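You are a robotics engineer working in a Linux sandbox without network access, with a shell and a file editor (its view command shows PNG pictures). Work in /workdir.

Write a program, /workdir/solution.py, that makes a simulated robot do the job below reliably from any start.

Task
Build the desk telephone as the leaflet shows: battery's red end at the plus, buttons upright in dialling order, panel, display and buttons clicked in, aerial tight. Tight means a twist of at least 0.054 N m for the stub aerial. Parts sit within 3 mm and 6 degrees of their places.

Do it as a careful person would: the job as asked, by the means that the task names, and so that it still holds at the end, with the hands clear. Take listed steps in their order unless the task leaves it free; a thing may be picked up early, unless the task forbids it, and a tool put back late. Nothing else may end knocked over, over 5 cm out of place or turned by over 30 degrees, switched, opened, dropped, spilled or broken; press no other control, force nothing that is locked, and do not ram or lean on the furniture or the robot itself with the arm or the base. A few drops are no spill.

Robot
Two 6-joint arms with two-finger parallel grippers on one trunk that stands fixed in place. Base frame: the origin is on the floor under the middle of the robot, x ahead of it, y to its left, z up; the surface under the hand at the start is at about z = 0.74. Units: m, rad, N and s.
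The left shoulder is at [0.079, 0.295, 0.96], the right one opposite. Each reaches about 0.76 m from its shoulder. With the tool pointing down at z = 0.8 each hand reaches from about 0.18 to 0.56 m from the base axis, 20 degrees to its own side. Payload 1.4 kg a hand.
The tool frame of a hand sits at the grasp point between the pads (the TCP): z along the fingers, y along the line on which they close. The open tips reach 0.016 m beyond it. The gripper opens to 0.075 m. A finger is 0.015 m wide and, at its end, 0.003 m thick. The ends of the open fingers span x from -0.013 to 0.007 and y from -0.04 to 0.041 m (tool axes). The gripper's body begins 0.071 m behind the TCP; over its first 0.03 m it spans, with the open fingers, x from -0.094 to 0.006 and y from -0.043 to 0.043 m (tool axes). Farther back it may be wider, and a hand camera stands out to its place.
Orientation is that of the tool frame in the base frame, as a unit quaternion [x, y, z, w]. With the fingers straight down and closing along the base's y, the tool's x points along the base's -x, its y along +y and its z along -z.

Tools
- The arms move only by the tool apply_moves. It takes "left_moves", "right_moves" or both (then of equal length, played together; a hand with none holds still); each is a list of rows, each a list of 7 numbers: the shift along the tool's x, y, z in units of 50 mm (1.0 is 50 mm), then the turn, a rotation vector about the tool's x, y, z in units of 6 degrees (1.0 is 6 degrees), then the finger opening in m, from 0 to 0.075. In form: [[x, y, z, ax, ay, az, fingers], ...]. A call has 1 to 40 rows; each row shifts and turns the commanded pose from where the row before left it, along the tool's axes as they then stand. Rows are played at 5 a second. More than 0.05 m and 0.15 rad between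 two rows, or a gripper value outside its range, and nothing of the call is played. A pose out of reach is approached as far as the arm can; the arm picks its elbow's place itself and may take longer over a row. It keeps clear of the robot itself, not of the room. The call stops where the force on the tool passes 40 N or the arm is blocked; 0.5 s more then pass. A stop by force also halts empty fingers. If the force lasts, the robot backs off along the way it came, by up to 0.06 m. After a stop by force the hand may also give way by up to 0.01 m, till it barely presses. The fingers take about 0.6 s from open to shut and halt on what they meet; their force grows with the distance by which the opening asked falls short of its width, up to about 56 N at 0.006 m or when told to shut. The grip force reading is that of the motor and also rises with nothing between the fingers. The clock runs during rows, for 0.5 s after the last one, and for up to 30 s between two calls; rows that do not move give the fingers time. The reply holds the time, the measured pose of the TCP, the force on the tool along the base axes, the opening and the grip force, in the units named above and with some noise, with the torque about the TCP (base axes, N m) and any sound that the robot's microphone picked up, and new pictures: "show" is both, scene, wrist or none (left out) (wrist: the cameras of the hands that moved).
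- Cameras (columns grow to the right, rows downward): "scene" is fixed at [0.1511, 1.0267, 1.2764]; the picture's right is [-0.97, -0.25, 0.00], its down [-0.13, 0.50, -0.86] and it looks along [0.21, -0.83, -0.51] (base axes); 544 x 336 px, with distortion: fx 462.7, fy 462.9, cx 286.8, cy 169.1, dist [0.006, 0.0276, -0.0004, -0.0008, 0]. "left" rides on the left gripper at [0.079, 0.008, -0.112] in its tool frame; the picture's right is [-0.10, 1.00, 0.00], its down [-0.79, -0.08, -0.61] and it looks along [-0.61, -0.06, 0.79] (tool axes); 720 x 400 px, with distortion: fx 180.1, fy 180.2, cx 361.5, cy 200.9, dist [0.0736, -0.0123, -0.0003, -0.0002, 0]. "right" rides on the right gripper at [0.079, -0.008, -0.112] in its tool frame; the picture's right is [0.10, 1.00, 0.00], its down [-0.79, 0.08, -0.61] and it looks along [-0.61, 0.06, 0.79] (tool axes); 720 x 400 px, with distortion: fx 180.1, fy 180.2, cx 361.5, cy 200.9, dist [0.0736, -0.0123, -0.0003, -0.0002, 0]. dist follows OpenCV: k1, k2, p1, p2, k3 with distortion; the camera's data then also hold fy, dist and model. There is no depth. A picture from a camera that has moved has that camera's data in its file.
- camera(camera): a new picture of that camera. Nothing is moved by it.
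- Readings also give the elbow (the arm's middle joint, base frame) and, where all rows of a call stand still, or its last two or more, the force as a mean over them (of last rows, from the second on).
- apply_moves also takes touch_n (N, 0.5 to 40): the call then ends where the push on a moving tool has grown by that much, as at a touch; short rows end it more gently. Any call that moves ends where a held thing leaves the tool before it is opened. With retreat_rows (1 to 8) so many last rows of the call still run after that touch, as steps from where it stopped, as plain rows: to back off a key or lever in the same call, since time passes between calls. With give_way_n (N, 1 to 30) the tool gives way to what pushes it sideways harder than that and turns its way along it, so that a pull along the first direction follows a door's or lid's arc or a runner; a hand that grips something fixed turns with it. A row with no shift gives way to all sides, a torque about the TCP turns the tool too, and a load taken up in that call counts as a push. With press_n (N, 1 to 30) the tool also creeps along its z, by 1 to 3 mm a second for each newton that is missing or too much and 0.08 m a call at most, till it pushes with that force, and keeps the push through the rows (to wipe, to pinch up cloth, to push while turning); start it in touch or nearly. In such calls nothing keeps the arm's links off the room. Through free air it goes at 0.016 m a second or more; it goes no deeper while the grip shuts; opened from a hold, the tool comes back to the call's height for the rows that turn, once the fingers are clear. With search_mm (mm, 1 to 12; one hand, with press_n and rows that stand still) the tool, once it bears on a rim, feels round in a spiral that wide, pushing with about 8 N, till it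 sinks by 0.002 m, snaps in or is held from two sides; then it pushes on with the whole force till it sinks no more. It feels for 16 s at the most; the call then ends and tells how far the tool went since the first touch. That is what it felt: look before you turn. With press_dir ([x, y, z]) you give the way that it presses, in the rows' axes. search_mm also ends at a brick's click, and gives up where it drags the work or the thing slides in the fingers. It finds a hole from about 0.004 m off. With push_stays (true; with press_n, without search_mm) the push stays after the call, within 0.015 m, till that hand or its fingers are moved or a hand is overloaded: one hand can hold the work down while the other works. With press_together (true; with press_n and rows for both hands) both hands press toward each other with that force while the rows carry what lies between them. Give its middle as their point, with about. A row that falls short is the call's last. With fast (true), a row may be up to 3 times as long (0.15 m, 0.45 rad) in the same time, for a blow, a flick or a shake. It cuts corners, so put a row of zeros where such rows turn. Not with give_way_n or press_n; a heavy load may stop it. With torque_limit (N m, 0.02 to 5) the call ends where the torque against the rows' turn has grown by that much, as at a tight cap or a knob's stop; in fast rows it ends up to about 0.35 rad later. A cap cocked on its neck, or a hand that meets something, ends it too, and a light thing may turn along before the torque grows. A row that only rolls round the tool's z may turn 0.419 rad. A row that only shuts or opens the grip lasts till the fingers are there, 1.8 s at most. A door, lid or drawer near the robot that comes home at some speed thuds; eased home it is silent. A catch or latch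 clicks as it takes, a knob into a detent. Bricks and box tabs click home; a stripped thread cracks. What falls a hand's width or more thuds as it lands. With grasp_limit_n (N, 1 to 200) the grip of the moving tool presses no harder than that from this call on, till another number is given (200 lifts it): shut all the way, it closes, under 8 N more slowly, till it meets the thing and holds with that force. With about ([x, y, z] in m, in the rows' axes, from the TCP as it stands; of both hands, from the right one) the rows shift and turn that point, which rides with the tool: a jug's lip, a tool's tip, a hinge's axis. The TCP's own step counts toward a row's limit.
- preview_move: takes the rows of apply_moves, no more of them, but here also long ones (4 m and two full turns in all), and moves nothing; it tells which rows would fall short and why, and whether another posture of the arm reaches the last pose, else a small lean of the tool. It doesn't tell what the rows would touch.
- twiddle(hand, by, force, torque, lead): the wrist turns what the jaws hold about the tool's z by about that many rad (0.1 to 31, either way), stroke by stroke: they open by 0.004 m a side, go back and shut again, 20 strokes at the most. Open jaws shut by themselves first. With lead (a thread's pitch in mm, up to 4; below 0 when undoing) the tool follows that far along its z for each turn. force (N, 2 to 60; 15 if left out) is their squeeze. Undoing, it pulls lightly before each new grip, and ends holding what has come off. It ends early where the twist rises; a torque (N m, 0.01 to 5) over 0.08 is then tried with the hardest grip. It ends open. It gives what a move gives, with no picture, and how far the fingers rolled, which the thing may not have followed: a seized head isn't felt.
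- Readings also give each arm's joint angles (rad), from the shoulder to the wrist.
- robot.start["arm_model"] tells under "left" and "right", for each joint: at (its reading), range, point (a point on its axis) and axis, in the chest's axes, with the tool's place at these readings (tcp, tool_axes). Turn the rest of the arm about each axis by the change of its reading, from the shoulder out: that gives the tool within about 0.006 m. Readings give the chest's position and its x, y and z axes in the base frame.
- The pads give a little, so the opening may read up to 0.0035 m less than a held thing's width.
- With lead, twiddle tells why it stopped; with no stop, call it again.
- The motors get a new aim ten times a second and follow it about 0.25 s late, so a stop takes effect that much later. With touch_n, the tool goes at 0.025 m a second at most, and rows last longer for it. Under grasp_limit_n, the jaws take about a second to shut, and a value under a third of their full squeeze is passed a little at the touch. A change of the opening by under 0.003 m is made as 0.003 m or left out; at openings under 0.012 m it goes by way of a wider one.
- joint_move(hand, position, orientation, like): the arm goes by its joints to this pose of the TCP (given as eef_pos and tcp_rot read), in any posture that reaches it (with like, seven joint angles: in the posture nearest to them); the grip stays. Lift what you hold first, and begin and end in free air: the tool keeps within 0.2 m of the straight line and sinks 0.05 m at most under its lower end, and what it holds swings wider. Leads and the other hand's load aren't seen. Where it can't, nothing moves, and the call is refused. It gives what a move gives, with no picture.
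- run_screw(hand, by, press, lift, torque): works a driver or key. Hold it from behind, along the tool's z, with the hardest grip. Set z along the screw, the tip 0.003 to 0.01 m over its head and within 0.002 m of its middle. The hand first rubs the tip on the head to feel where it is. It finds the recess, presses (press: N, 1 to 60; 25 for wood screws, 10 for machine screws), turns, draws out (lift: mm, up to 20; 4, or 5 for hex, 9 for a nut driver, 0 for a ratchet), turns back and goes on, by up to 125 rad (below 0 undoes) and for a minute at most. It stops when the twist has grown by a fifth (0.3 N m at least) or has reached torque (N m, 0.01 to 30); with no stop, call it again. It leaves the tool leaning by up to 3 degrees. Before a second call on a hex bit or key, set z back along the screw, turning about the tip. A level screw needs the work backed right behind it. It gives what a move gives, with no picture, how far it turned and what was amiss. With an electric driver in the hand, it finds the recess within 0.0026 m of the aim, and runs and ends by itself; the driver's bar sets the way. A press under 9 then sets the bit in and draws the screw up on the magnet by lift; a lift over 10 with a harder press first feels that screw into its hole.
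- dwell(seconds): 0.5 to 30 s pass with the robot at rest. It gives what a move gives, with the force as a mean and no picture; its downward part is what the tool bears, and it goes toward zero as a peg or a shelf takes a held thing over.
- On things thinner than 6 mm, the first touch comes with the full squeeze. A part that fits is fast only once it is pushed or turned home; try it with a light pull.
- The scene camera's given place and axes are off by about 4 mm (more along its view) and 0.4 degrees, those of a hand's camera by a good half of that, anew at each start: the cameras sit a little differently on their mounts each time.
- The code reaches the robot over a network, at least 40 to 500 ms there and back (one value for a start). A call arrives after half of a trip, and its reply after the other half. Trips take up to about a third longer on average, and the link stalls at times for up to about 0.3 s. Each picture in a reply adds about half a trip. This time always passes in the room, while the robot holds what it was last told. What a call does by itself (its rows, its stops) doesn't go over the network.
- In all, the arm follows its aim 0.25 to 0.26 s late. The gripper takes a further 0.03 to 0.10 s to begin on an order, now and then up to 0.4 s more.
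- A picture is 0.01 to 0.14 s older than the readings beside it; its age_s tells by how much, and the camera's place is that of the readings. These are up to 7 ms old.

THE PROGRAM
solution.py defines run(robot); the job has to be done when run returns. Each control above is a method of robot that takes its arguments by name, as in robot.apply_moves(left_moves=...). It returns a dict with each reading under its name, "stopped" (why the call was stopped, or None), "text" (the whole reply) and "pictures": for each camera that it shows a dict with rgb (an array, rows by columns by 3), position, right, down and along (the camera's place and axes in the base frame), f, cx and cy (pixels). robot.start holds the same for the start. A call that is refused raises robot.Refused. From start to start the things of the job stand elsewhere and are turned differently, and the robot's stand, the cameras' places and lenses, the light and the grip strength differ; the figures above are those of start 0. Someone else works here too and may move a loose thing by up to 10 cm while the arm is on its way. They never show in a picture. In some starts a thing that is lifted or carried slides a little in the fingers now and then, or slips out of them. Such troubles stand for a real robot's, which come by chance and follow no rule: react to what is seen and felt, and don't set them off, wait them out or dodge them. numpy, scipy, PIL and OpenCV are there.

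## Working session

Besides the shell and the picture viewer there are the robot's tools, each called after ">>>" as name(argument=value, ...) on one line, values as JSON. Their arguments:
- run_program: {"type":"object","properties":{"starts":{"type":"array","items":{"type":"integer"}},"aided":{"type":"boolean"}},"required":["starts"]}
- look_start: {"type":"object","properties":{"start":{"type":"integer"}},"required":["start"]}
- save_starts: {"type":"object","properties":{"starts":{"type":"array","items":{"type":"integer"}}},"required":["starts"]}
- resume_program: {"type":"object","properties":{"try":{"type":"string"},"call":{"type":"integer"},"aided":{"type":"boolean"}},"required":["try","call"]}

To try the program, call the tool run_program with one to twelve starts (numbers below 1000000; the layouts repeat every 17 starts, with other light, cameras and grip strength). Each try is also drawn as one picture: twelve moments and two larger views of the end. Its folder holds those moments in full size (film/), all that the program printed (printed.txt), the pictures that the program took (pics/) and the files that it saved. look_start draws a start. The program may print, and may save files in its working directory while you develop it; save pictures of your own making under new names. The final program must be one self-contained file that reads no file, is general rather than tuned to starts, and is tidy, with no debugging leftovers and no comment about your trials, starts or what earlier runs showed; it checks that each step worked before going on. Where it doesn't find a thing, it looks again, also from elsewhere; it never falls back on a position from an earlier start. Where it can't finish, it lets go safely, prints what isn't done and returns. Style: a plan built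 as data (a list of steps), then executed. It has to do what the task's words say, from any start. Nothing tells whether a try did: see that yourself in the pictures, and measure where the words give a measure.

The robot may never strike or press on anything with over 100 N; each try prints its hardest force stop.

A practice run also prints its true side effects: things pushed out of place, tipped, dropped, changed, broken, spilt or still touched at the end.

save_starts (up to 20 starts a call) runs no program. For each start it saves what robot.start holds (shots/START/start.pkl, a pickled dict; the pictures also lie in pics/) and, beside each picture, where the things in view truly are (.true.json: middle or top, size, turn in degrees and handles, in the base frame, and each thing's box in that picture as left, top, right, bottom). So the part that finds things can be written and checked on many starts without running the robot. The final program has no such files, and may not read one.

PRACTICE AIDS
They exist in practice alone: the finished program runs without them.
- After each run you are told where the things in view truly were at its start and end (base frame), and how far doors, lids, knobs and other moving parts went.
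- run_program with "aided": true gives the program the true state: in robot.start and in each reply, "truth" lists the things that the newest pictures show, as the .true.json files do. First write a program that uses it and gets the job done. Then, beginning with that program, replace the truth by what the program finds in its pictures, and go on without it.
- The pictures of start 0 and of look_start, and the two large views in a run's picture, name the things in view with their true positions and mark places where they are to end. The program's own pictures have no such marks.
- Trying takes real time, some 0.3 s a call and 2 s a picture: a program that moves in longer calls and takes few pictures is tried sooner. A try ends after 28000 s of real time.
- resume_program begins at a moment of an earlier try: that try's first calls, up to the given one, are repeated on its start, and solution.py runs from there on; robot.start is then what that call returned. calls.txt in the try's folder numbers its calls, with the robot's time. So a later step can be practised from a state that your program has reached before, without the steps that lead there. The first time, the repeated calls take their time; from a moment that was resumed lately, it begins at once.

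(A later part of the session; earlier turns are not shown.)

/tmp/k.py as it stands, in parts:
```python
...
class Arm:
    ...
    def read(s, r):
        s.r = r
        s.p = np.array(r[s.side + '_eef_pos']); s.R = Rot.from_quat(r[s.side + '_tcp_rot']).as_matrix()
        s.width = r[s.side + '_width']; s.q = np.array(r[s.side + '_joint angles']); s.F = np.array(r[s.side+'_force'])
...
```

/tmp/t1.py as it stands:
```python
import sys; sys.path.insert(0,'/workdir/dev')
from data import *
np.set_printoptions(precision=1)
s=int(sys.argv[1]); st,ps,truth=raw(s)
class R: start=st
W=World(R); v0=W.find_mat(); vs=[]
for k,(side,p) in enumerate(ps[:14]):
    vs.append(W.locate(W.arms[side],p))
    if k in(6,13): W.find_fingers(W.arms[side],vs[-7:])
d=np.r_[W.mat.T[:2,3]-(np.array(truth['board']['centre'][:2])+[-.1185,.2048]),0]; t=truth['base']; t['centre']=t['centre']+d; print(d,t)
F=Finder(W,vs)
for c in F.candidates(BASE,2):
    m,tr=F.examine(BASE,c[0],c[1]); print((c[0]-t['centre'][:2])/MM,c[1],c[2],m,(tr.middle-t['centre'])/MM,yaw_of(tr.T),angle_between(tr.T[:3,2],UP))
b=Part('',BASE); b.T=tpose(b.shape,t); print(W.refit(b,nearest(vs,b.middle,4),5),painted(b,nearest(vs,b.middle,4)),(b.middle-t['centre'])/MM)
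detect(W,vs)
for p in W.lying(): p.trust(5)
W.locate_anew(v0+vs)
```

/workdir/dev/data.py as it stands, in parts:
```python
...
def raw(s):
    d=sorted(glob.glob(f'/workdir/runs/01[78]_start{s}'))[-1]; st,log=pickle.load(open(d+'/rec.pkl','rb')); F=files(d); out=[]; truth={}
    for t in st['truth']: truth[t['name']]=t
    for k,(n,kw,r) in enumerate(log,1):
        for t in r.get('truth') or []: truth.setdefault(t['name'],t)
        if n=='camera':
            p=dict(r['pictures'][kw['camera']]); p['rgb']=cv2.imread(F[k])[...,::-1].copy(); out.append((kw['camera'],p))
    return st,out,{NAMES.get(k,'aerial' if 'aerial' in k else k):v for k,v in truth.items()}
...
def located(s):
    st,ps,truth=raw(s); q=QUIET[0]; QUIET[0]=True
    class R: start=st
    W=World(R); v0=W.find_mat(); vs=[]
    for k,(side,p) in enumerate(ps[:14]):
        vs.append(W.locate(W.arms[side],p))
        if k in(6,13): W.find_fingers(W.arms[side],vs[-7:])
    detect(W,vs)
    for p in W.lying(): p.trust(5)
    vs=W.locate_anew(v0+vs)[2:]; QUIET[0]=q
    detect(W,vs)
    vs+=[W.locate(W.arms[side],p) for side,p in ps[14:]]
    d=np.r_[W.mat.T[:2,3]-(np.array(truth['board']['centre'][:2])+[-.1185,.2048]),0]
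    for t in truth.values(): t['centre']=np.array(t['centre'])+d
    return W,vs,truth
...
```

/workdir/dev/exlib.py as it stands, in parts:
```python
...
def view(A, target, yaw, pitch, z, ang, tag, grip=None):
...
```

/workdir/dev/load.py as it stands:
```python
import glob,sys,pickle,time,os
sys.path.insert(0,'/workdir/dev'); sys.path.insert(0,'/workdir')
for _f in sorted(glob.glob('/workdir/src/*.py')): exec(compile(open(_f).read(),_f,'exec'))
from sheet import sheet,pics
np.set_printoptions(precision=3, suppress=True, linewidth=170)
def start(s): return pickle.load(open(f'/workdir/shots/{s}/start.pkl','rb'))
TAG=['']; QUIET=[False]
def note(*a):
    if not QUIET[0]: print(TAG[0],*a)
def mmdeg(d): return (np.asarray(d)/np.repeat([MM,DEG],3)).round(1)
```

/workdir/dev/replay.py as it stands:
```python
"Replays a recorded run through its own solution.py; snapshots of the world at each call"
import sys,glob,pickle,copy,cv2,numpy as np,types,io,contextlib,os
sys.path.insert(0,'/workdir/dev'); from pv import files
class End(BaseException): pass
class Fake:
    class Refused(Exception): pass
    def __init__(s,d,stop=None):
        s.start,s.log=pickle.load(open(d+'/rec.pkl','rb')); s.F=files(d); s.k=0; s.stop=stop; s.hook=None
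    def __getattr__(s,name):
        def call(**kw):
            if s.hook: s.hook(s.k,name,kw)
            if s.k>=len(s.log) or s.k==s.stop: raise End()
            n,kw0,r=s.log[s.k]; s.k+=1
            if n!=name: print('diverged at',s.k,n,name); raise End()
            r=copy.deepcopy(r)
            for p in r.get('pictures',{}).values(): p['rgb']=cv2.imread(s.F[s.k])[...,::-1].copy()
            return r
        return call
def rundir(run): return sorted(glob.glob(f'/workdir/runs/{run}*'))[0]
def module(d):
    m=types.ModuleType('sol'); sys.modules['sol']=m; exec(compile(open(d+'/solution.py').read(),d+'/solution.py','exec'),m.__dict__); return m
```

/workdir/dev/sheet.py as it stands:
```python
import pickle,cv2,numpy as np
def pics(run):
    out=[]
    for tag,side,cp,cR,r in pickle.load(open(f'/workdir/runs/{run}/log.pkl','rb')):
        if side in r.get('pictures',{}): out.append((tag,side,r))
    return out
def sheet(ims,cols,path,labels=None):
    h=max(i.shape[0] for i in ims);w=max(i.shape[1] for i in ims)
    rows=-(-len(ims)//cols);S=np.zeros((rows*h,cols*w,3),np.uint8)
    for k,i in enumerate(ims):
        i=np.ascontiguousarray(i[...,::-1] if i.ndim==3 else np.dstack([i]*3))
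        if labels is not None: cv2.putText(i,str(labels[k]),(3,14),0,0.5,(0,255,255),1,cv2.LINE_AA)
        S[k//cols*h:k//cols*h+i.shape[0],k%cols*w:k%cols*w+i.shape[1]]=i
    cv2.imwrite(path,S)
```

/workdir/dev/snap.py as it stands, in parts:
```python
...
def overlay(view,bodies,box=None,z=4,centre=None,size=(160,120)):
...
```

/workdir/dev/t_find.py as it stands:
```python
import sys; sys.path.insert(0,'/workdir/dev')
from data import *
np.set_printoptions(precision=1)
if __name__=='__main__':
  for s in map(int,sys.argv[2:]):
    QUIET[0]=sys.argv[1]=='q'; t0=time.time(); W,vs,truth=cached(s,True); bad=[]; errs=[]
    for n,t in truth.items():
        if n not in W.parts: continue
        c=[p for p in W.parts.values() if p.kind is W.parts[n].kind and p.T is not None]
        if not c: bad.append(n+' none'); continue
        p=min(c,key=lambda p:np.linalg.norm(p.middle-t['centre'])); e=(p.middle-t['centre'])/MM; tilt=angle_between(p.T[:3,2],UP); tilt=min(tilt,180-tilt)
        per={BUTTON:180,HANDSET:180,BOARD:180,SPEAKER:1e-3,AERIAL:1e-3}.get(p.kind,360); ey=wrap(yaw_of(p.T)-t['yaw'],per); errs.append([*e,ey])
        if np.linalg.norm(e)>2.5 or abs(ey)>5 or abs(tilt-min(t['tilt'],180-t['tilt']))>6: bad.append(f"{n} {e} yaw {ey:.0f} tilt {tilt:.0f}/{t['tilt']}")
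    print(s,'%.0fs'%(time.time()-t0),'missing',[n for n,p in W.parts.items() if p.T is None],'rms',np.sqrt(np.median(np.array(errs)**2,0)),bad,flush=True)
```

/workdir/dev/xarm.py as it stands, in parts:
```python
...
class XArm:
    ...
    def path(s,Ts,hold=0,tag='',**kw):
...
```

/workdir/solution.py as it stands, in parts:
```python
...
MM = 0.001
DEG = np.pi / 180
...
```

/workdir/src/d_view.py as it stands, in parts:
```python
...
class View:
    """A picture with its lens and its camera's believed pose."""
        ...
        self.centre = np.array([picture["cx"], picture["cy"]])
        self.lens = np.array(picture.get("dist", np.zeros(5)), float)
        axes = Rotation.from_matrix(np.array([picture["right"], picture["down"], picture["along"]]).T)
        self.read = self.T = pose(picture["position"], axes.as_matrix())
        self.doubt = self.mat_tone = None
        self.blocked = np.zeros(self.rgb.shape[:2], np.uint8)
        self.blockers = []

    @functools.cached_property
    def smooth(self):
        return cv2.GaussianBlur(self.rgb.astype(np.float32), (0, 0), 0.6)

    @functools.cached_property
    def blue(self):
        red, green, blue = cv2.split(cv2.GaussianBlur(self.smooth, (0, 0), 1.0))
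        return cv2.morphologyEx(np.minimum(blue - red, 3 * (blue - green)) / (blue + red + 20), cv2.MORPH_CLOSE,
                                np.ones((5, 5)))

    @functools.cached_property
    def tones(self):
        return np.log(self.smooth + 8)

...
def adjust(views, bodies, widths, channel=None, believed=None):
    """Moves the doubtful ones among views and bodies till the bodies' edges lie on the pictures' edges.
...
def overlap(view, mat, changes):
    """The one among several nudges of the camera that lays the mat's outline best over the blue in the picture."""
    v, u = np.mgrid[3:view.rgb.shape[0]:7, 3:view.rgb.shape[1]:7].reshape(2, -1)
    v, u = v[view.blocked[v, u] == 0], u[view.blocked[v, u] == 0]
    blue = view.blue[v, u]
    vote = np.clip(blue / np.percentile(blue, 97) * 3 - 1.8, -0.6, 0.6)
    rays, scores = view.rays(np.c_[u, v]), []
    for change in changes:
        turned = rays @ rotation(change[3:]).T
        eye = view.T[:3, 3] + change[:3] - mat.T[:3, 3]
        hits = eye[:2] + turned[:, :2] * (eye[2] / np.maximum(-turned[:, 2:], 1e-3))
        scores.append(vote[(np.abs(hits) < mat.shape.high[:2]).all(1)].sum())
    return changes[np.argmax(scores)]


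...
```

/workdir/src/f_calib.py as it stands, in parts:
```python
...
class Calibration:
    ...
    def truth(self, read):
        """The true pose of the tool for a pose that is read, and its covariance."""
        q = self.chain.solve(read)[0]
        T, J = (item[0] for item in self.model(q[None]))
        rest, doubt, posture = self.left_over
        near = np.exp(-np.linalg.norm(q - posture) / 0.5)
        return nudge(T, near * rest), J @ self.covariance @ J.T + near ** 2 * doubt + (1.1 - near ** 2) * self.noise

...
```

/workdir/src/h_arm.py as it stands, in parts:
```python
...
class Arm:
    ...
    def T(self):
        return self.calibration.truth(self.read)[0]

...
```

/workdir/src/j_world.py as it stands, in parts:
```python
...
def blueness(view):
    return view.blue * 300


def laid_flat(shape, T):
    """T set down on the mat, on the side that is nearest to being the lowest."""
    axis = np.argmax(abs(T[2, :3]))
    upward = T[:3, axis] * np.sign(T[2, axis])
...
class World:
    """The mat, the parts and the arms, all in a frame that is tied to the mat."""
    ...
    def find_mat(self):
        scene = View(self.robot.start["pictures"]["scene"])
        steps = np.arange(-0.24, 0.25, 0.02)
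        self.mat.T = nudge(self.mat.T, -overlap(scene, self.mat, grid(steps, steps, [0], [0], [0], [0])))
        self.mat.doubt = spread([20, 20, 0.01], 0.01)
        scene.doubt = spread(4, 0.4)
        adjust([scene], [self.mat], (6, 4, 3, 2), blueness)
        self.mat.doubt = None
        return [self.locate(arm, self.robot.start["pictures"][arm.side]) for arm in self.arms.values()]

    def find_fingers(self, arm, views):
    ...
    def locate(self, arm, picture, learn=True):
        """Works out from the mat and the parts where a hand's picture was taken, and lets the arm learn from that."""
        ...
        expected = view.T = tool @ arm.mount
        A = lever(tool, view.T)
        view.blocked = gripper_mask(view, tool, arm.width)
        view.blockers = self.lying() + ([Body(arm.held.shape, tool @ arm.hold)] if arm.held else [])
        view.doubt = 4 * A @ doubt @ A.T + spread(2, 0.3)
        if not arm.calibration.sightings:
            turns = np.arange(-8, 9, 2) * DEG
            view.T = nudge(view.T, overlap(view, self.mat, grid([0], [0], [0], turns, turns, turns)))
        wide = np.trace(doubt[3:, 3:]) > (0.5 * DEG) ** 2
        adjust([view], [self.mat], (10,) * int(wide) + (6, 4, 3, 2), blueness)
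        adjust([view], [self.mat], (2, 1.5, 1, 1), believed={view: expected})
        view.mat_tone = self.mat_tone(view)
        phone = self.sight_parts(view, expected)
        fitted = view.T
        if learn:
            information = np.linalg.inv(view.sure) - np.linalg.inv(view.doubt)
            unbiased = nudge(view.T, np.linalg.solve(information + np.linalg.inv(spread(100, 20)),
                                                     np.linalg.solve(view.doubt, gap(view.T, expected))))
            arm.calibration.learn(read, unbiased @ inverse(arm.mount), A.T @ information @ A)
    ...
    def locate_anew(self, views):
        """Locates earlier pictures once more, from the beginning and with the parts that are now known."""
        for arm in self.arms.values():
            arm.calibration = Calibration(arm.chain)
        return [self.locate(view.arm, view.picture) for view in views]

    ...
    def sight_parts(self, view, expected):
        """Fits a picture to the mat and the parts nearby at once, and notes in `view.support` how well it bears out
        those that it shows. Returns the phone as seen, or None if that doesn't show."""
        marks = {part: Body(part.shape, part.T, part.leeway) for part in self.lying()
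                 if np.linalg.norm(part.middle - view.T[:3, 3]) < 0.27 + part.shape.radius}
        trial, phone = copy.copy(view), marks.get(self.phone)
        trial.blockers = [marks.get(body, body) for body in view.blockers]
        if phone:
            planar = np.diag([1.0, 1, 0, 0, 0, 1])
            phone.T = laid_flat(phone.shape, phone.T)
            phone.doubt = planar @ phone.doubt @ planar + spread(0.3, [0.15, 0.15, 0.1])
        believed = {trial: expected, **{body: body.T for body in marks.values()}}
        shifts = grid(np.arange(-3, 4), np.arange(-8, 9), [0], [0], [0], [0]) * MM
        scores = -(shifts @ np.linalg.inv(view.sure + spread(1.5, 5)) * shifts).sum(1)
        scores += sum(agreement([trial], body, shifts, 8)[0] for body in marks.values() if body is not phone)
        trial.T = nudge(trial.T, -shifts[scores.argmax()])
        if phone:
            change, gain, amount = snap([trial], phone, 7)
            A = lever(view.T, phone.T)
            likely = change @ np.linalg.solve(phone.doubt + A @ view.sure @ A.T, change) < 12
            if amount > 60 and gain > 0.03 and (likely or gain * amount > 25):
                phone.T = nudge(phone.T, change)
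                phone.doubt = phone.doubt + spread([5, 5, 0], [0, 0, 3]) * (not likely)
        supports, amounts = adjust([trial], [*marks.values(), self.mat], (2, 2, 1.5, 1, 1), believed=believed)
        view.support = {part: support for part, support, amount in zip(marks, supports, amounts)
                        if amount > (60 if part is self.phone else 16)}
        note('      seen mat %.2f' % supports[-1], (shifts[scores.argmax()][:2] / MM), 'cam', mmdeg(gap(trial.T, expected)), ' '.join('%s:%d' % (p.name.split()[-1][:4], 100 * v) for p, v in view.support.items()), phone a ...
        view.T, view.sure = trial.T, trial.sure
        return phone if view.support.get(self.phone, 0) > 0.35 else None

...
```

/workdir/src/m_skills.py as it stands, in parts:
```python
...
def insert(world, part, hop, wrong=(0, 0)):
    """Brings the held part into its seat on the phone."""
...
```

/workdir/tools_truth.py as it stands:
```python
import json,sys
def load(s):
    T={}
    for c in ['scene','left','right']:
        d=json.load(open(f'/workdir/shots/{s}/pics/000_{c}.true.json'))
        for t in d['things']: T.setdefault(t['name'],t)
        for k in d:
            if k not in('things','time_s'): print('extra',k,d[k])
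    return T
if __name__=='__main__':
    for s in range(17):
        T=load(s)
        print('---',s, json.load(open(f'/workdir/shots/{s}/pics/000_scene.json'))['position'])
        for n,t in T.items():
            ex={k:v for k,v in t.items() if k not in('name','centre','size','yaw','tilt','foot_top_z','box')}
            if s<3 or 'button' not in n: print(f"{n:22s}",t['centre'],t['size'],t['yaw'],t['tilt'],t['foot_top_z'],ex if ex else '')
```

View /tmp/a.png

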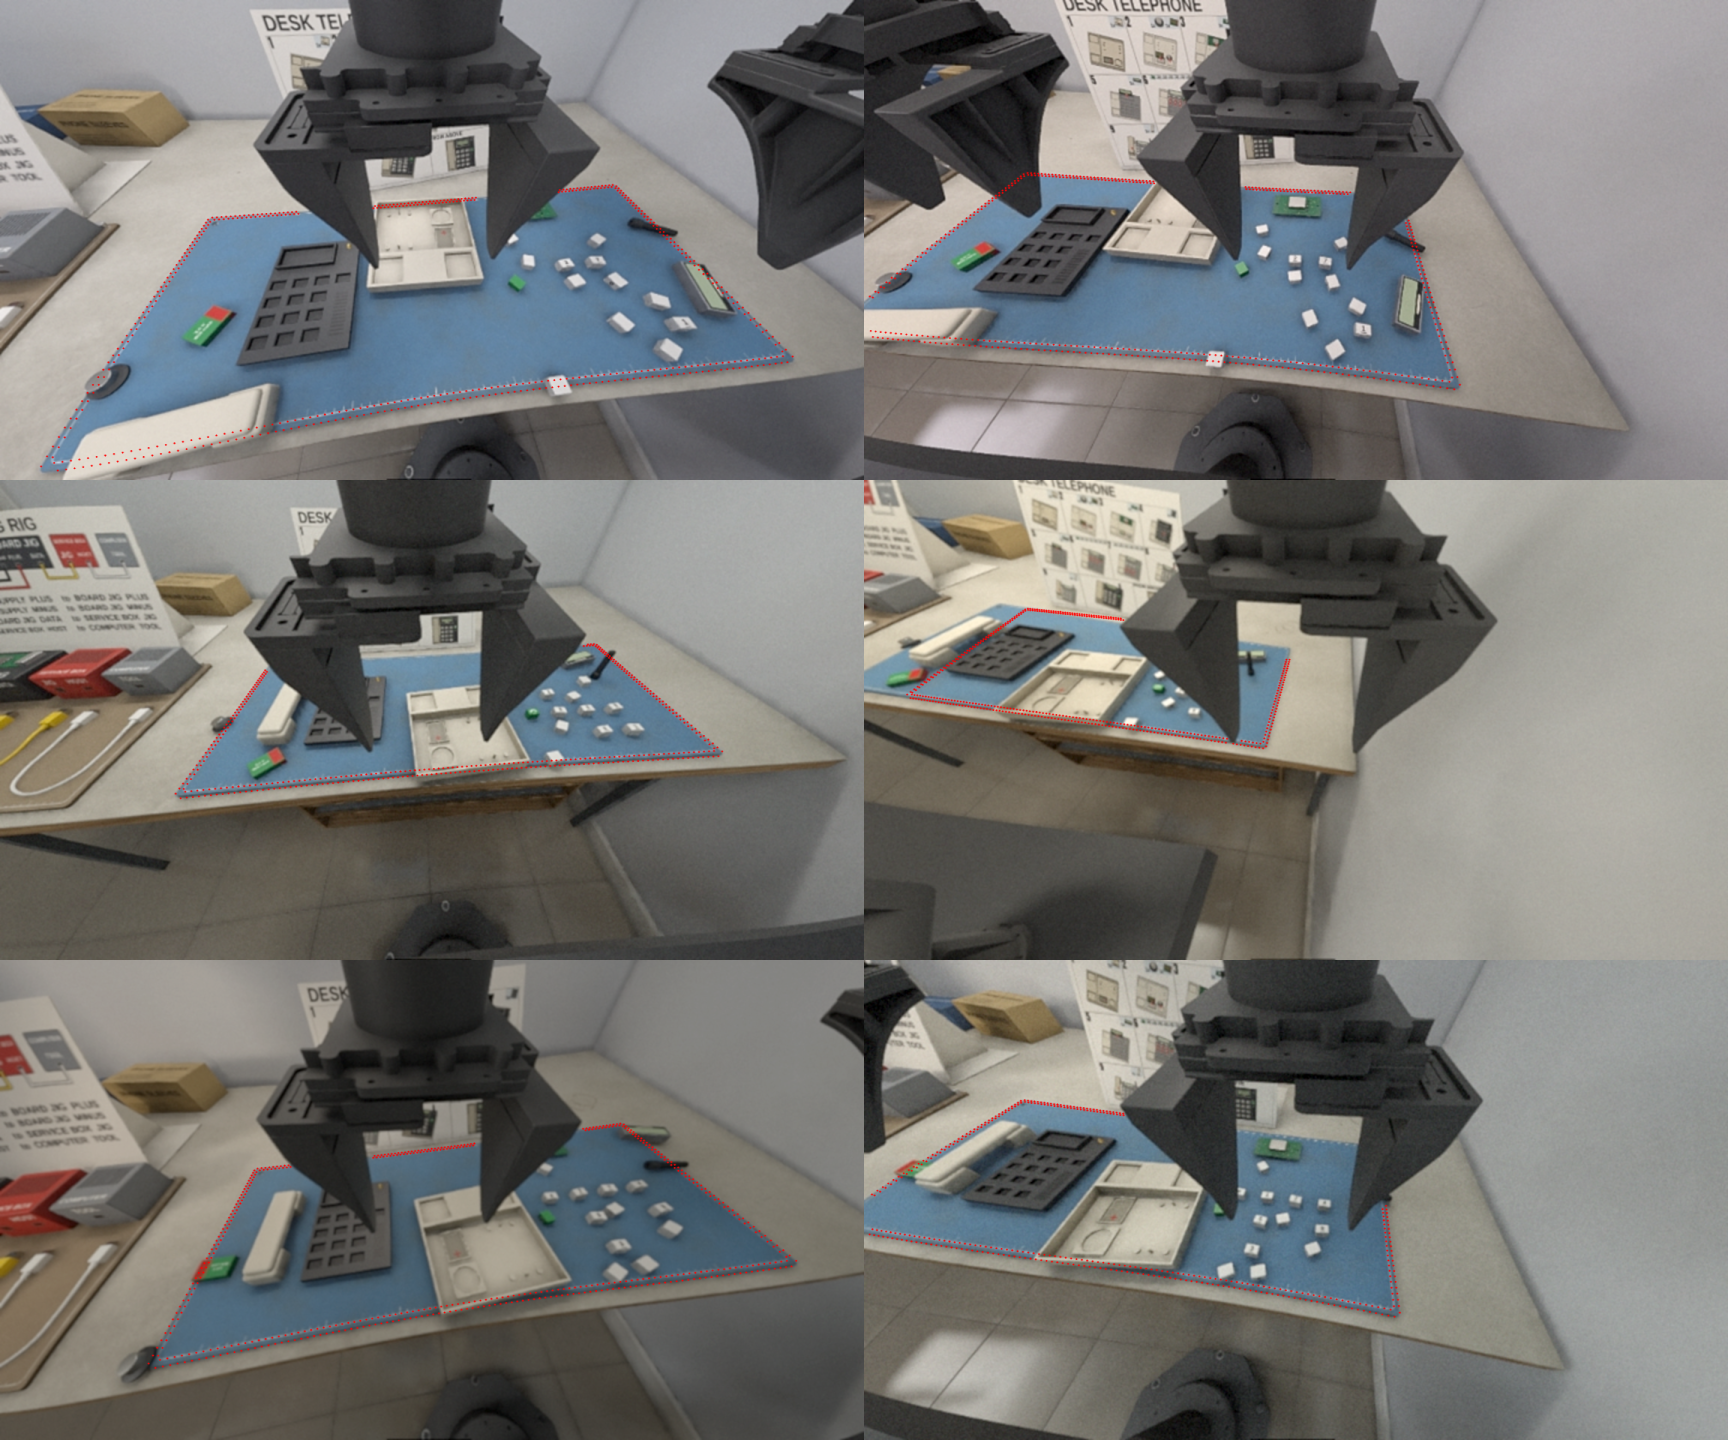

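```bash
cd /workdir; python - <<'E'
p='src/d_view.py'; s=open(p).read()
s=s.replace('''    @functools.cached_property
    def tones(self):''','''    @functools.cached_property
    def filled(self):
        return cv2.morphologyEx(self.blue, cv2.MORPH_CLOSE, cv2.getStructuringElement(cv2.MORPH_ELLIPSE, (45, 45)))

    @functools.cached_property
    def tones(self):''')
s=s.replace("    blue = view.blue[v, u]\n","    blue = view.filled[v, u]\n")
open(p,'w').write(s)
p='src/j_world.py'; s=open(p).read()
s=s.replace('''    return view.blue * 300
''','''    return view.blue * 300


def filled_blueness(view):
    return view.filled * 300
''')
s=s.replace("adjust([scene], [self.mat], (6, 4, 3, 2), blueness)","adjust([scene], [self.mat], (10, 6, 4, 3, 2), filled_blueness)")
s=s.replace('''        wide = np.trace(doubt[3:, 3:]) > (0.5 * DEG) ** 2
        adjust([view], [self.mat], (10,) * int(wide) + (6, 4, 3, 2), blueness)
''','''        if np.trace(doubt[3:, 3:]) > (0.5 * DEG) ** 2:
            adjust([view], [self.mat], (10, 10, 6), filled_blueness)
        adjust([view], [self.mat], (6, 4, 3, 2), blueness, {view: expected})
''')
open(p,'w').write(s)
E
cat > /tmp/t2.py <<'E'
import sys; sys.path.insert(0,'/workdir/dev')
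from data import *
from snap import overlay
import tools_truth
np.set_printoptions(precision=1)
ims=[]
for s in range(34):
    if s<17: st=start(s); b=tools_truth.load(s)['main circuit board']['centre']
    else: st,ps,truth=raw(s); b=truth['board']['centre']
    class R: start=st
    TAG[0]=s; W=World(R); v0=W.find_mat(); print(s,'mat err',(W.mat.T[:2,3]-(np.array(b[:2])+[-.1185,.2048]))/MM)
    if s in (32,22,17,25): v=View(st['pictures']['scene']); ims+=[overlay(v,[W.mat],z=1.5)[::-1,::-1], cv2.resize(np.clip(v.filled*500,0,255).astype(np.uint8),None,fx=1.5,fy=1.5)]
sheet(ims,2,'/tmp/a.png')
E
python /tmp/t2.py | paste - - - | sed 's/  */ /g; s/\[0. 0.\]//g; s/None//g; s/seen mat//g' | cut -c1-200
```

```text
0  0.53  cam [13.4 -4.4 -0.8 2.1 2.5 1.5] 	0  0.51  cam [ 6.5 -7.7 0.5 -3.1 0. 1.1] 	0 mat err [ 1.4 -3.9]
1  0.59  cam [ -7.6 -13.9 -6.5 -0.5 -3.2 -0.5] 	1  0.49  cam [ 9.7 -6.8 -0.7 -0.9 2.9 -4.9] 	1 mat err [-1.1 -7.4]
2  0.42  cam [ 3.3 -7.2 -2. 1.7 -0.2 0. ] 	2  0.58  cam [ -2. -15.8 -5.9 1.7 -2.3 1.9] 	2 mat err [ 2.4 -12.5]
3  0.40  cam [-16. -11.4 -7.4 -2.3 -4.1 -0.5] 	3  0.51  cam [-12.4 -6.7 -8.9 1.9 -2.9 -0.6] 	3 mat err [-3.3 -2.8]
4  0.53  cam [ -3.6 -10.4 -8.4 -2.5 -2.8 -2. ] 	4  0.53  cam [ -1.7 -11.5 -2.1 0.4 -1.6 -0.1] 	4 mat err [ 3.4 -8.3]
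5  0.40  cam [ 3.2 1.3 0.8 -0.4 0.9 -0.8] 	5  0.43  cam [ 6.8 -5.3 0.6 0.8 1.8 -0.8] 	5 mat err [ 1.1 -3.2]
6  0.50  cam [ 0.6 -2.7 -3.2 0.7 -0. 0.1] 	6  0.51  cam [-2.2 0.7 -8.4 -0.4 -1.8 2.2] 	6 mat err [-0.4 -1.8]
7  0.47  cam [12.5 10.7 -2.1 1.3 -0.3 -3.5] 	7  0.45  cam [ 6.9 -3.5 -5.3 0.4 -2.6 0.9] 	7 mat err [11.5 4.8]
8  0.53  cam [-3.7 -6.7 -4.5 0.4 -3.3 1.8] 	8  0.51  cam [-3.6 3.9 -2.7 -1.7 -3.1 2.7] 	8 mat err [3.2 4.6]
9  0.49  cam [ 4.1 -7.1 -5. 2.4 -0.4 -1.5] 	9  0.49  cam [ 7.4 -10.5 -1.1 -2.6 1.8 2.8] 	9 mat err [-0.4 -5.7]
10  0.51  cam [-4.2 3.7 4.9 0.2 0.6 -3.1] 	10  0.51  cam [-13.5 6.9 -2.8 -0.8 -3.2 -2. ] 	10 mat err [-5.4 0.4]
11  0.47  cam [-2.9 10.1 -6.4 -0.6 -1.7 0.4] 	11  0.53  cam [ 3.8 13.3 -0.3 -2. -0.6 -0.2] 	11 mat err [ 3.4 12.4]
12  0.40  cam [ 3.1 2.2 4.2 1.6 2.3 -0.4] 	12  0.45  cam [ 0.8 -3.8 1.3 -0.4 2.4 -1.8] 	12 mat err [-2.1 2. ]
13  0.46  cam [-6.9 5.2 -1.6 -3.6 -1.2 -1.1] 	13  0.53  cam [-1.2 6.4 0.1 0.4 -0.9 -0.7] 	13 mat err [2.6 5. ]
14  0.55  cam [22. 8.9 -1.4 3.4 2.7 -1. ] 	14  0.54  cam [17. 2. 0.6 0. 2.1 0.3] 	14 mat err [12.7 2.3]
15  0.52  cam [ 7.1 -4.2 1.3 0.1 0.1 2.3] 	15  0.64  cam [ 2.5 -2.9 -3. 1.2 -1.6 1. ] 	15 mat err [ 7.6 -1.2]
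16  0.47  cam [-1.8 -2.5 -7.1 1.5 -2.5 2.3] 	16  0.64  cam [ 9.1 -0.7 1.1 -3.2 2.2 3.6] 	16 mat err [1.7 2.1]
17  0.59  cam [13.7 -7.1 1.1 3.4 1.8 1. ] 	17  0.56  cam [15.8 -5.2 -1.2 -3. 0.3 0.9] 	17 mat err [10. -5.2]
18  0.46  cam [-4.7 -0.6 -7. -0.5 -3.4 -0.3] 	18  0.43  cam [22.8 -3.4 12.4 4.5 3.7 -4.6] 	18 mat err [1.4 1.4]
19  0.56  cam [-0.5 -7.4 -4.7 2.3 -0.6 0.4] 	19  0.48  cam [-10.6 -10.6 -5.7 -1.2 -3.3 1.9] 	19 mat err [-1.6 -5. ]
20  0.38  cam [-15.5 -4.6 -6.9 -2.3 -4. -0.5] 	20  0.59  cam [-12.3 5.2 -8.5 1.7 -2.8 -1.2] 	20 mat err [-2.2 3.7]
21  0.53  cam [-7.7 -2.6 -6.2 -2.4 -3. -1.9] 	21  0.52  cam [ 0.2 -1. -0.6 0.3 -1.4 0.2] 	21 mat err [3.6 0.7]
22  0.43  cam [11.2 -6.2 -1.7 -0.1 0.7 -0.6] 	22  0.48  cam [ 12.1 -15.9 5.2 0.2 2. -1. ] 	22 mat err [ 10.5 -12.6]
23  0.52  cam [13.5 -5.4 -1.6 0.5 0.3 0.7] 	23  0.56  cam [ 6.7 -5.8 -1.7 -0.2 -2. 2.2] 	23 mat err [10.9 -5.6]
24  0.48  cam [ 3.7 10.7 -4.2 1.5 -0.5 -3.7] 	24  0.47  cam [ 5.2 1.6 -2.7 1.7 -1.4 0.9] 	24 mat err [3.9 3.4]
25  0.42  cam [ -6.7 -12.2 -5.7 0.3 -3.5 1.6] 	25  0.32  cam [ 20.3 -34.7 17.4 -0.6 2.9 4. ] 	25 mat err [ 0.9 -5.5]
26  0.38  cam [ 3.7 10.9 1.6 2.2 -0.3 -1.7] 	26  0.49  cam [10.7 1.6 -4.6 -1.7 2. 2.8] 	26 mat err [4.4 9. ]
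27  0.44  cam [11.4 -3.8 -5. 0.3 0.2 -3. ] 	27  0.48  cam [-1.3 -1.8 -8.7 -0.6 -3.4 -2. ] 	27 mat err [ 3.1 -7. ]
28  0.46  cam [ 4.2 -6.9 -5.7 -0.3 -1.7 0.5] 	28  0.50  cam [ 6.8 6.7 -1.9 -1.9 -1.2 -0.1] 	28 mat err [9.1 0.4]
29  0.48  cam [10.4 7.1 5. 1.5 2.3 -0.5] 	29  0.40  cam [12.4 -6.8 2.4 0.2 2.4 -1.6] 	29 mat err [4.6 2.9]
30  0.51  cam [-3. 4.1 1.2 -3. -2. -1.4] 	30  0.56  cam [ 1.3 3.6 1. 0.2 -0.6 -0.7] 	30 mat err [5. 2.8]
31  0.38  cam [ 7.7 0.6 -1.7 4. 2.5 -0.9] 	31  0.52  cam [ 5.9 -8.7 1.2 -0.1 2.1 0. ] 	31 mat err [-0.4 -6.1]
32  0.53  cam [ 3.9 -4.7 1.4 0.4 0.2 2.7] 	32  0.45  cam [ 4.6 -1.9 -3.9 1.3 -1.5 0.6] 	32 mat err [ 5. -3.2]
33  0.56  cam [-4.6 -2.4 -3.5 1.6 -2.5 2.7] 	33  0.63  cam [ 6.5 -0.4 -1.2 -2.2 3. 3.5] 	33 mat err [-1.5 5.8]
```

View /tmp/a.png

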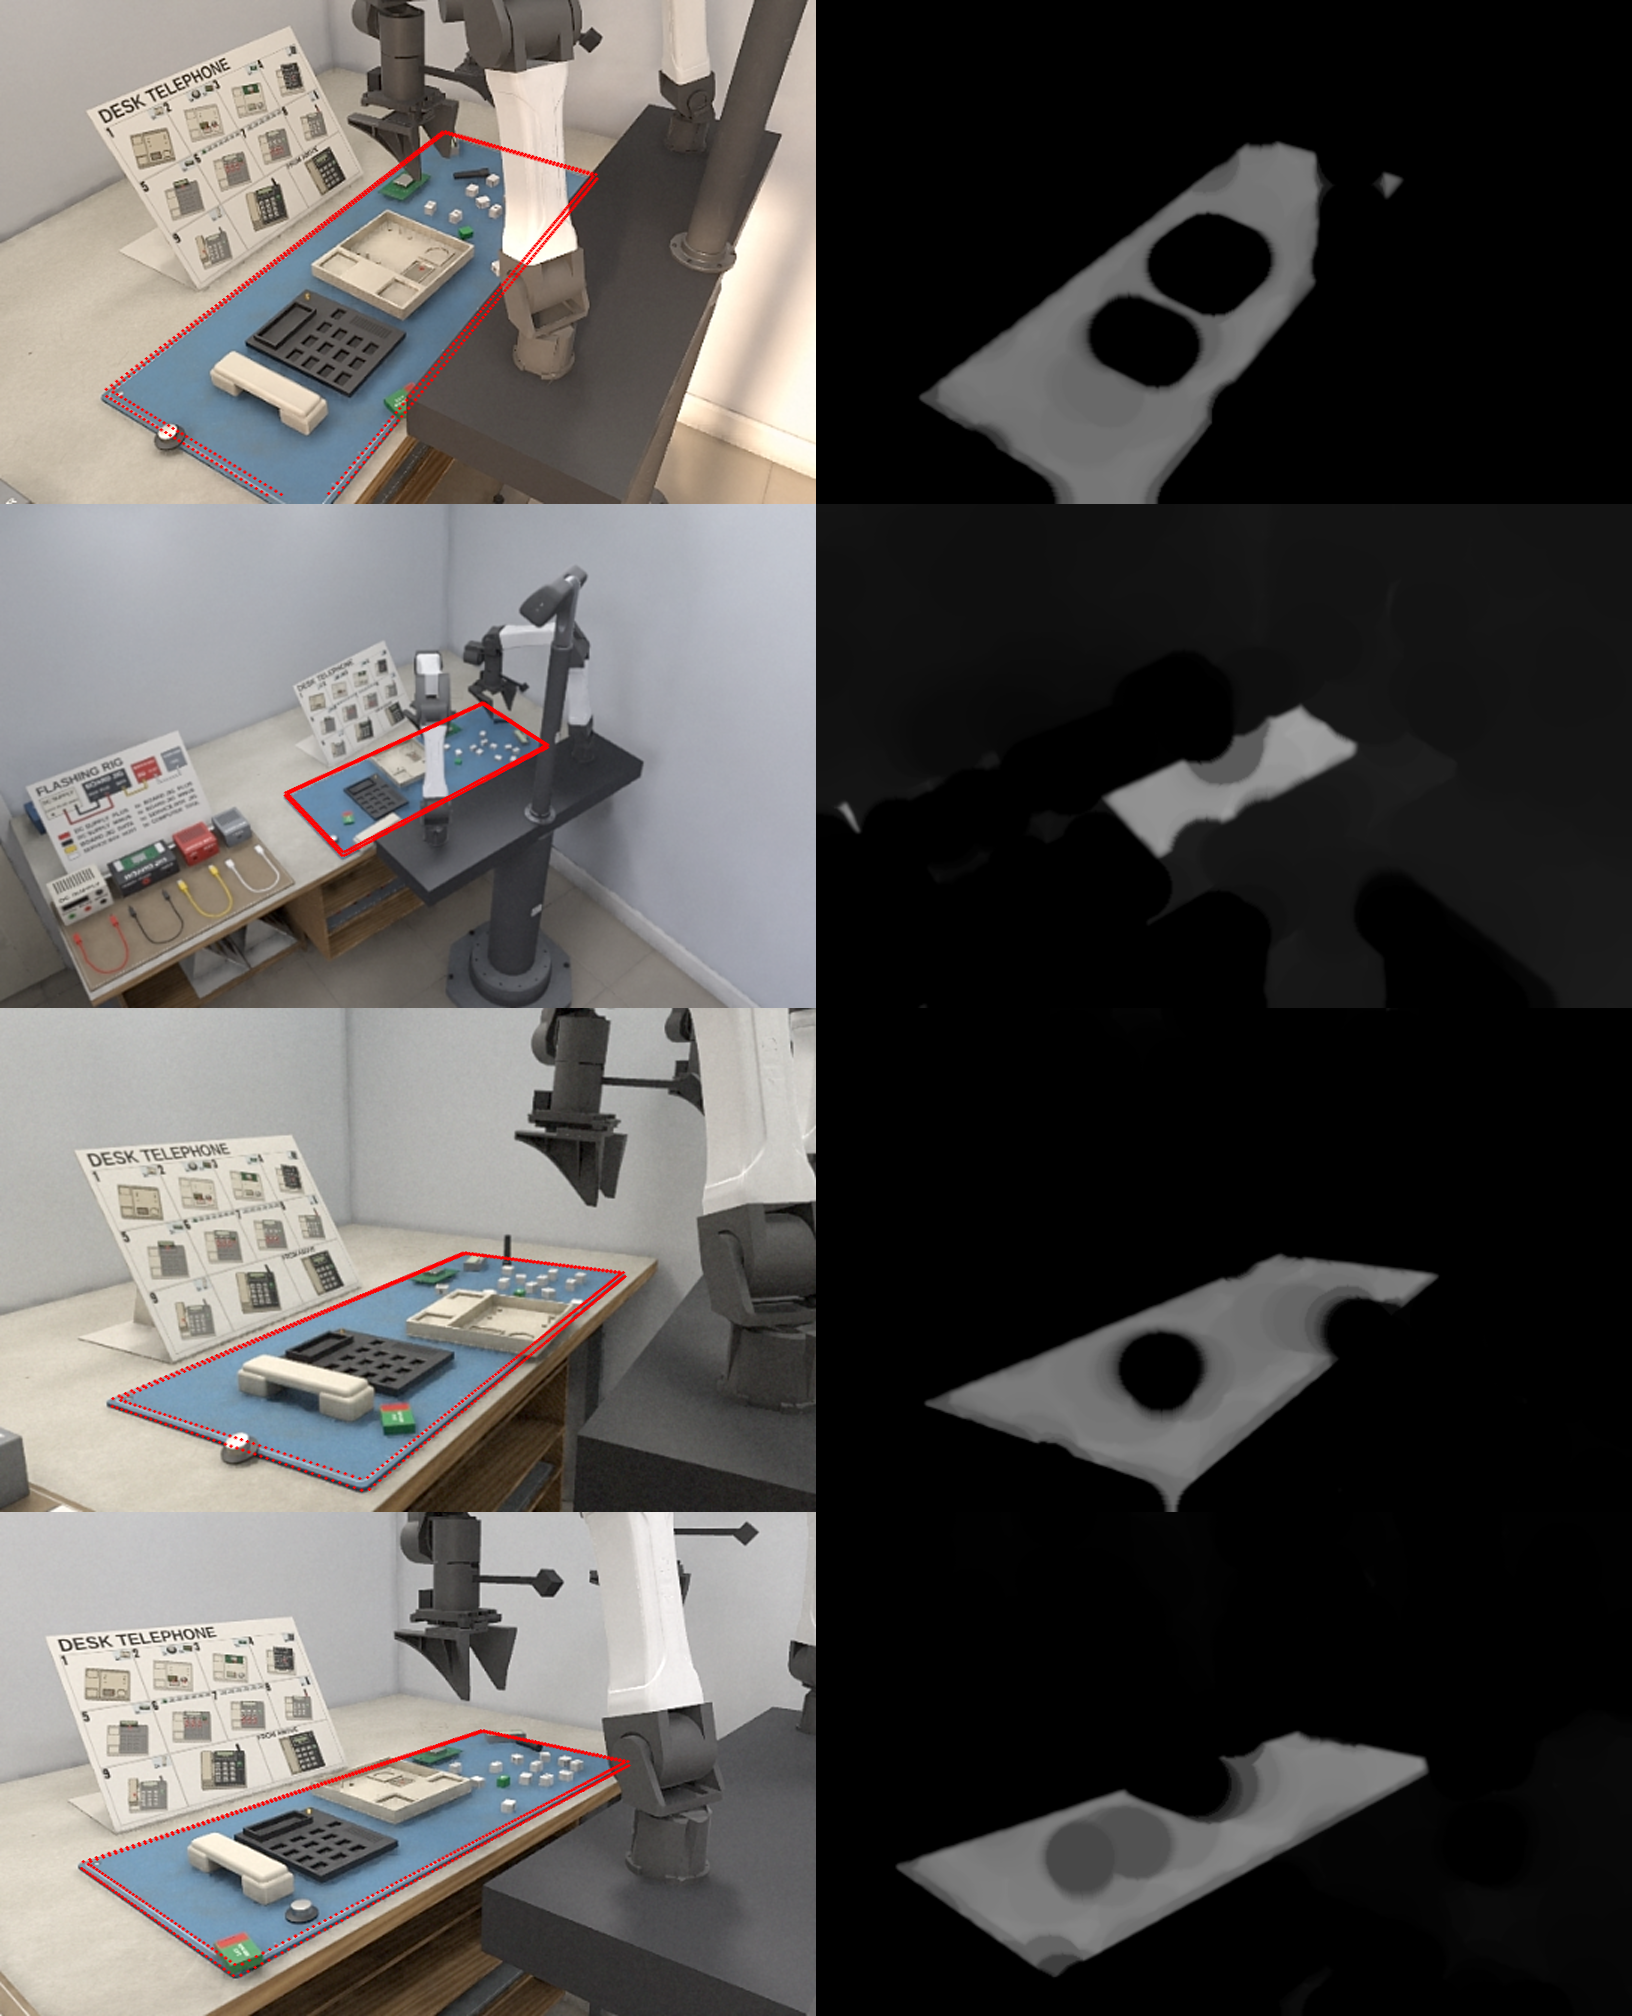

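```bash
cd /workdir; python - <<'E'
p='src/j_world.py'; s=open(p).read()
s=s.replace('''        return [self.locate(arm, self.robot.start["pictures"][arm.side]) for arm in self.arms.values()]
''','')
open(p,'w').write(s)
p='dev/data.py'; s=open(p).read()
s=s.replace("v0=W.find_mat()","W.find_mat()").replace("W.locate_anew(v0+vs)[2:]","W.locate_anew(vs)")
open(p,'w').write(s)
E
export OMP_NUM_THREADS=1 OPENBLAS_NUM_THREADS=1; (python dev/t_find.py v 17 18 19 20 21 22 23 24 25 > /tmp/f1.txt 2>&1 &  python dev/t_find.py v 26 27 28 29 30 31 32 33 > /tmp/f2.txt 2>&1; wait); grep -h missing /tmp/f1.txt /tmp/f2.txt | cut -c1-400; grep -h 'base 0' /tmp/f1.txt /tmp/f2.txt | paste - - -
```

```text
17 38s missing [] rms [0.3 0.2 0.3 0.2] []
18 38s missing [] rms [0.3 0.4 0.4 0.3] []
19 37s missing [] rms [0.3 0.5 0.4 0.1] []
20 38s missing [] rms [0.2 0.2 0.3 0.2] []
21 34s missing [] rms [0.3 0.2 0.2 0.3] []
22 34s missing ['base'] rms [0.4 0.3 0.2 0.3] ['base none', 'panel [ 1.5  1.  -2.5] yaw 0 tilt 1/0']
23 34s missing [] rms [0.2 0.2 0.2 0.3] []
24 33s missing [] rms [0.3 0.2 0.4 0.2] ['handset [ 1.1  2.  -1.2] yaw -0 tilt 0/0']
25 33s missing [] rms [0.3 0.1 0.2 0.1] []
26 36s missing [] rms [0.3 0.2 0.2 0.1] []
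27 37s missing [] rms [0.2 0.1 0.2 0.3] []
28 34s missing ['base'] rms [0.4 0.6 0.3 0.4] ['base none']
29 36s missing ['base'] rms [0.4 0.6 0.2 0.5] ['base none', 'battery [-2.3 -1.  -0.1] yaw 1 tilt 1/0', 'handset [-2.7  0.4  0. ] yaw 0 tilt 0/0', 'panel [-1.9  0.1 -2.1] yaw -0 tilt 1/0']
30 35s missing ['battery'] rms [0.3 0.2 0.2 0.2] ['battery none']
31 34s missing [] rms [0.4 0.5 0.2 0.2] ['button call [ 0.  -1.   0.8] yaw -5 tilt 90/90']
32 32s missing ['base', 'board', 'display', 'aerial', 'button 8', 'button 9', 'button *', 'button 0', 'button #'] rms [ 31.  233.9   2.6  27.8] ['base none', 'board none', 'panel [ 0.3  1.3 -2.2] yaw -0 tilt 1/0', 'display none', 'button 1 [ 83.  389.9   2.6] yaw 44 tilt 89/0', 'button 2 [ 42.4 281.7   2. ] yaw 32 tilt 89/0', 'button 3 [ 83.  285.9   2.6] yaw 41 tilt 89/0', 'button 4 [  9.  402.9 
33 33s missing ['base'] rms [0.4 0.3 0.2 0.2] ['base none']
 base 0.45/0.33 0.42/0.59 0.21/0.22 0.15/0.17	 base 0.41/0.49 0.41/0.27 0.17/0.14 0.14/0.12	 base 0.41/0.33 0.40/0.58 0.15/0.15 0.14/0.12
 base 0.55/0.61 0.13/0.09 0.13/0.13 0.12/0.14	 base 0.45/0.67 0.42/0.36 0.17/0.22 0.15/0.12	 base 0.45/0.25 0.32/0.29 0.15/0.11 0.14/0.15
 base 0.44/0.32 0.43/0.62 0.15/0.11 0.14/0.18	 base 0.41/0.60 0.41/0.32 0.15/0.18 0.14/0.12	 base 0.47/0.58 0.16/0.15 0.14/0.19 0.12/0.09
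 base 0.51/0.53 0.17/0.19 0.13/0.10 0.12/0.15	 base 0.50/0.58 0.21/0.22 0.19/0.19 0.17/0.13	 base 0.42/0.28 0.15/0.12 0.15/0.12 0.14/0.12
 base 0.43/0.23 0.16/0.14 0.14/0.13 0.13/0.13	 base 0.45/0.61 0.40/0.32 0.16/0.20 0.15/0.12	 base 0.41/0.48 0.41/0.27 0.13/0.15 0.13/0.11
 base 0.28/0.23 0.20/0.19 0.20/0.22 0.12/0.07	 base 0.37/0.30 0.37/0.35 0.25/0.23 0.13/0.13	
```

```bash
cd /workdir; sed -i 's/v0=W.find_mat()/W.find_mat()/; /^detect(W,vs)/,$d' /tmp/t1.py; cat >> /tmp/t1.py <<'E'
from snap import overlay
sheet([cv2.resize(overlay(vs[k],[W.mat,b],z=2),None,fx=.6,fy=.6,interpolation=cv2.INTER_AREA) for k in map(int,sys.argv[2:])],2,'/tmp/a.png')
E
python /tmp/t1.py 22 | cut -c1-200; python /tmp/t1.py 32 7 8 4 5| cut -c1-200
```

```text
       seen mat 0.24 [0. 0.] cam [  9.5 -41.7  32.4   0.9   3.4   2.1]  None
       seen mat 0.61 [0. 0.] cam [-7.2 -4.  -4.9  1.9  0.2 -0.7]  None
       seen mat 0.36 [0. 0.] cam [ 3.1 12.3 -1.   0.7  0.1 -0.7]  None
       seen mat 0.51 [0. 0.] cam [ 2.9 -0.5 -5.   0.  -0.7 -0.3]  None
       seen mat 0.21 [0. 0.] cam [ 9.5  0.1 -6.8  0.1  0.2  0.1]  None
       seen mat 0.31 [0. 0.] cam [ 0.2  2.1 -1.9 -0.1  0.2  0.6]  None
       seen mat 0.21 [0. 0.] cam [ 3.8  2.9 -2.1 -0.5  0.1 -0. ]  None
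       seen mat 0.64 [0. 0.] cam [ 13.8 -15.3   6.8   0.5   1.8  -1.1]  None
       seen mat 0.85 [0. 0.] cam [1.6 4.4 0.  0.5 0.  0.1]  None
       seen mat 0.38 [0. 0.] cam [-2.6 -3.1 -0.9  0.2  0.5  0.1]  None
       seen mat 0.89 [0. 0.] cam [ 0.4 -0.2 -0.4 -0.   0.2 -0.3]  None
       seen mat 0.60 [0. 0.] cam [-0.8 -0.9 -1.1  0.1 -0.   0.2]  None
       seen mat 0.50 [0. 0.] cam [-2.3 -0.1 -0.8 -0.2  0.1 -0.2]  None
       seen mat 0.64 [0. 0.] cam [-1.2  0.3 -0.2 -0.1  0.1  0.1]  None
[ 0. -0.  0.] {'name': 'telephone base', 'centre': array([0.5, 0.1, 0.8]), 'size': [0.19, 0.18, 0.024], 'yaw': -2.0, 'tilt': 0, 'foot_top_z': [0.746, 0.77]}
[-8.1 -9. ] [269.1] 0.307544082403183 0.20109486292101794 [-3.6 -4.8  0.8] -1.2406837183431134 0.8079907329155838
[57.9 -5. ] [178.3] 0.2799178659915924 0.2627603594967138 [58.3 -4.4  0.7] 177.7559178399274 0.11773720889488991
0.3447244745889348 0.7474881961243227 [1.2 0.1 1.1]
       seen mat 0.62 [0. 0.] cam [ 5.  -3.6 -0.7  0.1 -0.   2.7]  None
       seen mat 0.80 [0. 0.] cam [ 0.1 -4.5  0.7 -0.3  0.3 -0.1]  None
       seen mat 0.40 [0. 0.] cam [-1.8  0.4 -2.3 -0.4  0.4  0.1]  None
       seen mat 0.89 [0. 0.] cam [ 0.3 -0.6  0.7  0.2  0.5  0.2]  None
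       seen mat 0.62 [0. 0.] cam [-0.7  1.5 -0.6 -0.8 -0.1 -0.1]  None
       seen mat 0.61 [0. 0.] cam [-2.7 -2.1  0.3  0.5  0.2  0. ]  None
       seen mat 0.83 [0. 0.] cam [ 0.5  0.1 -0.1 -0.   0.1  0.1]  None
       seen mat 0.37 [0. 0.] cam [  6.  -26.3   0.9   9.6  -2.1   0.2]  None
       seen mat 0.39 [0. 0.] cam [ -6.3 -13.4 -14.7  -1.4   0.5  -0.4]  None
       seen mat 0.22 [0. 0.] cam [-3.7 -6.6  5.4  1.5  1.1  0.8]  None
       seen mat 0.09 [0. 0.] cam [ 5.2  0.7  3.5 -0.1 -0.7 -0. ]  None
       seen mat 0.14 [0. 0.] cam [ 5.5  0.5 -2.4 -0.5  0.1 -0.2]  None
       seen mat 0.09 [0. 0.] cam [ 4.2  0.9  1.6  1.3 -0.1  0.3]  None
       seen mat 0.13 [0. 0.] cam [-0.3  0.4  1.2 -0.1 -0.1 -0.1]  None
[ 0. -0.  0.] {'name': 'telephone base', 'centre': array([0.6, 0.1, 0.8]), 'size': [0.19, 0.18, 0.024], 'yaw': 0.0, 'tilt': 0, 'foot_top_z': [0.746, 0.77]}
[-8.1  1. ] [270.9] 0.26583805680274963 0.2821343114481127 [-5.1  1.4 -0.6] 0.3263528163487659 0.7916090200853287
[61.9  1. ] [180.] 0.24040091037750244 0.21310282877764958 [61.1  1.3  0.2] 179.67330101694264 0.11306324466228652
0.4226214109152321 0.7815546519828566 [-0.2  1.2 -0.8]Traceback (most recent call last):
  File "/tmp/t1.py", line 16, in <module>
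    sheet([cv2.resize(overlay(vs[k],[W.mat,b],z=2),None,fx=.6,fy=.6,interpolation=cv2.INTER_AREA) for k in map(int,sys.argv[2:])],2,'/tmp/a.png')
    ~~~~~^^^^^^^^^^^^^^^^^^^^^^^^^^^^^^^^^^^^^^^^^^^^^^^^^^^^^^^^^^^^^^^^^^^^^^^^^^^^^^^^^^^^^^^^^^^^^^^^^^^^^^^^^^^^^^^^^^^^^^^^^^^^^^^^^^^^^^^^
  File "/workdir/dev/sheet.py", line 8, in sheet
    h=max(i.shape[0] for i in ims);w=max(i.shape[1] for i in ims)
ValueError: max() iterable argument is empty
```

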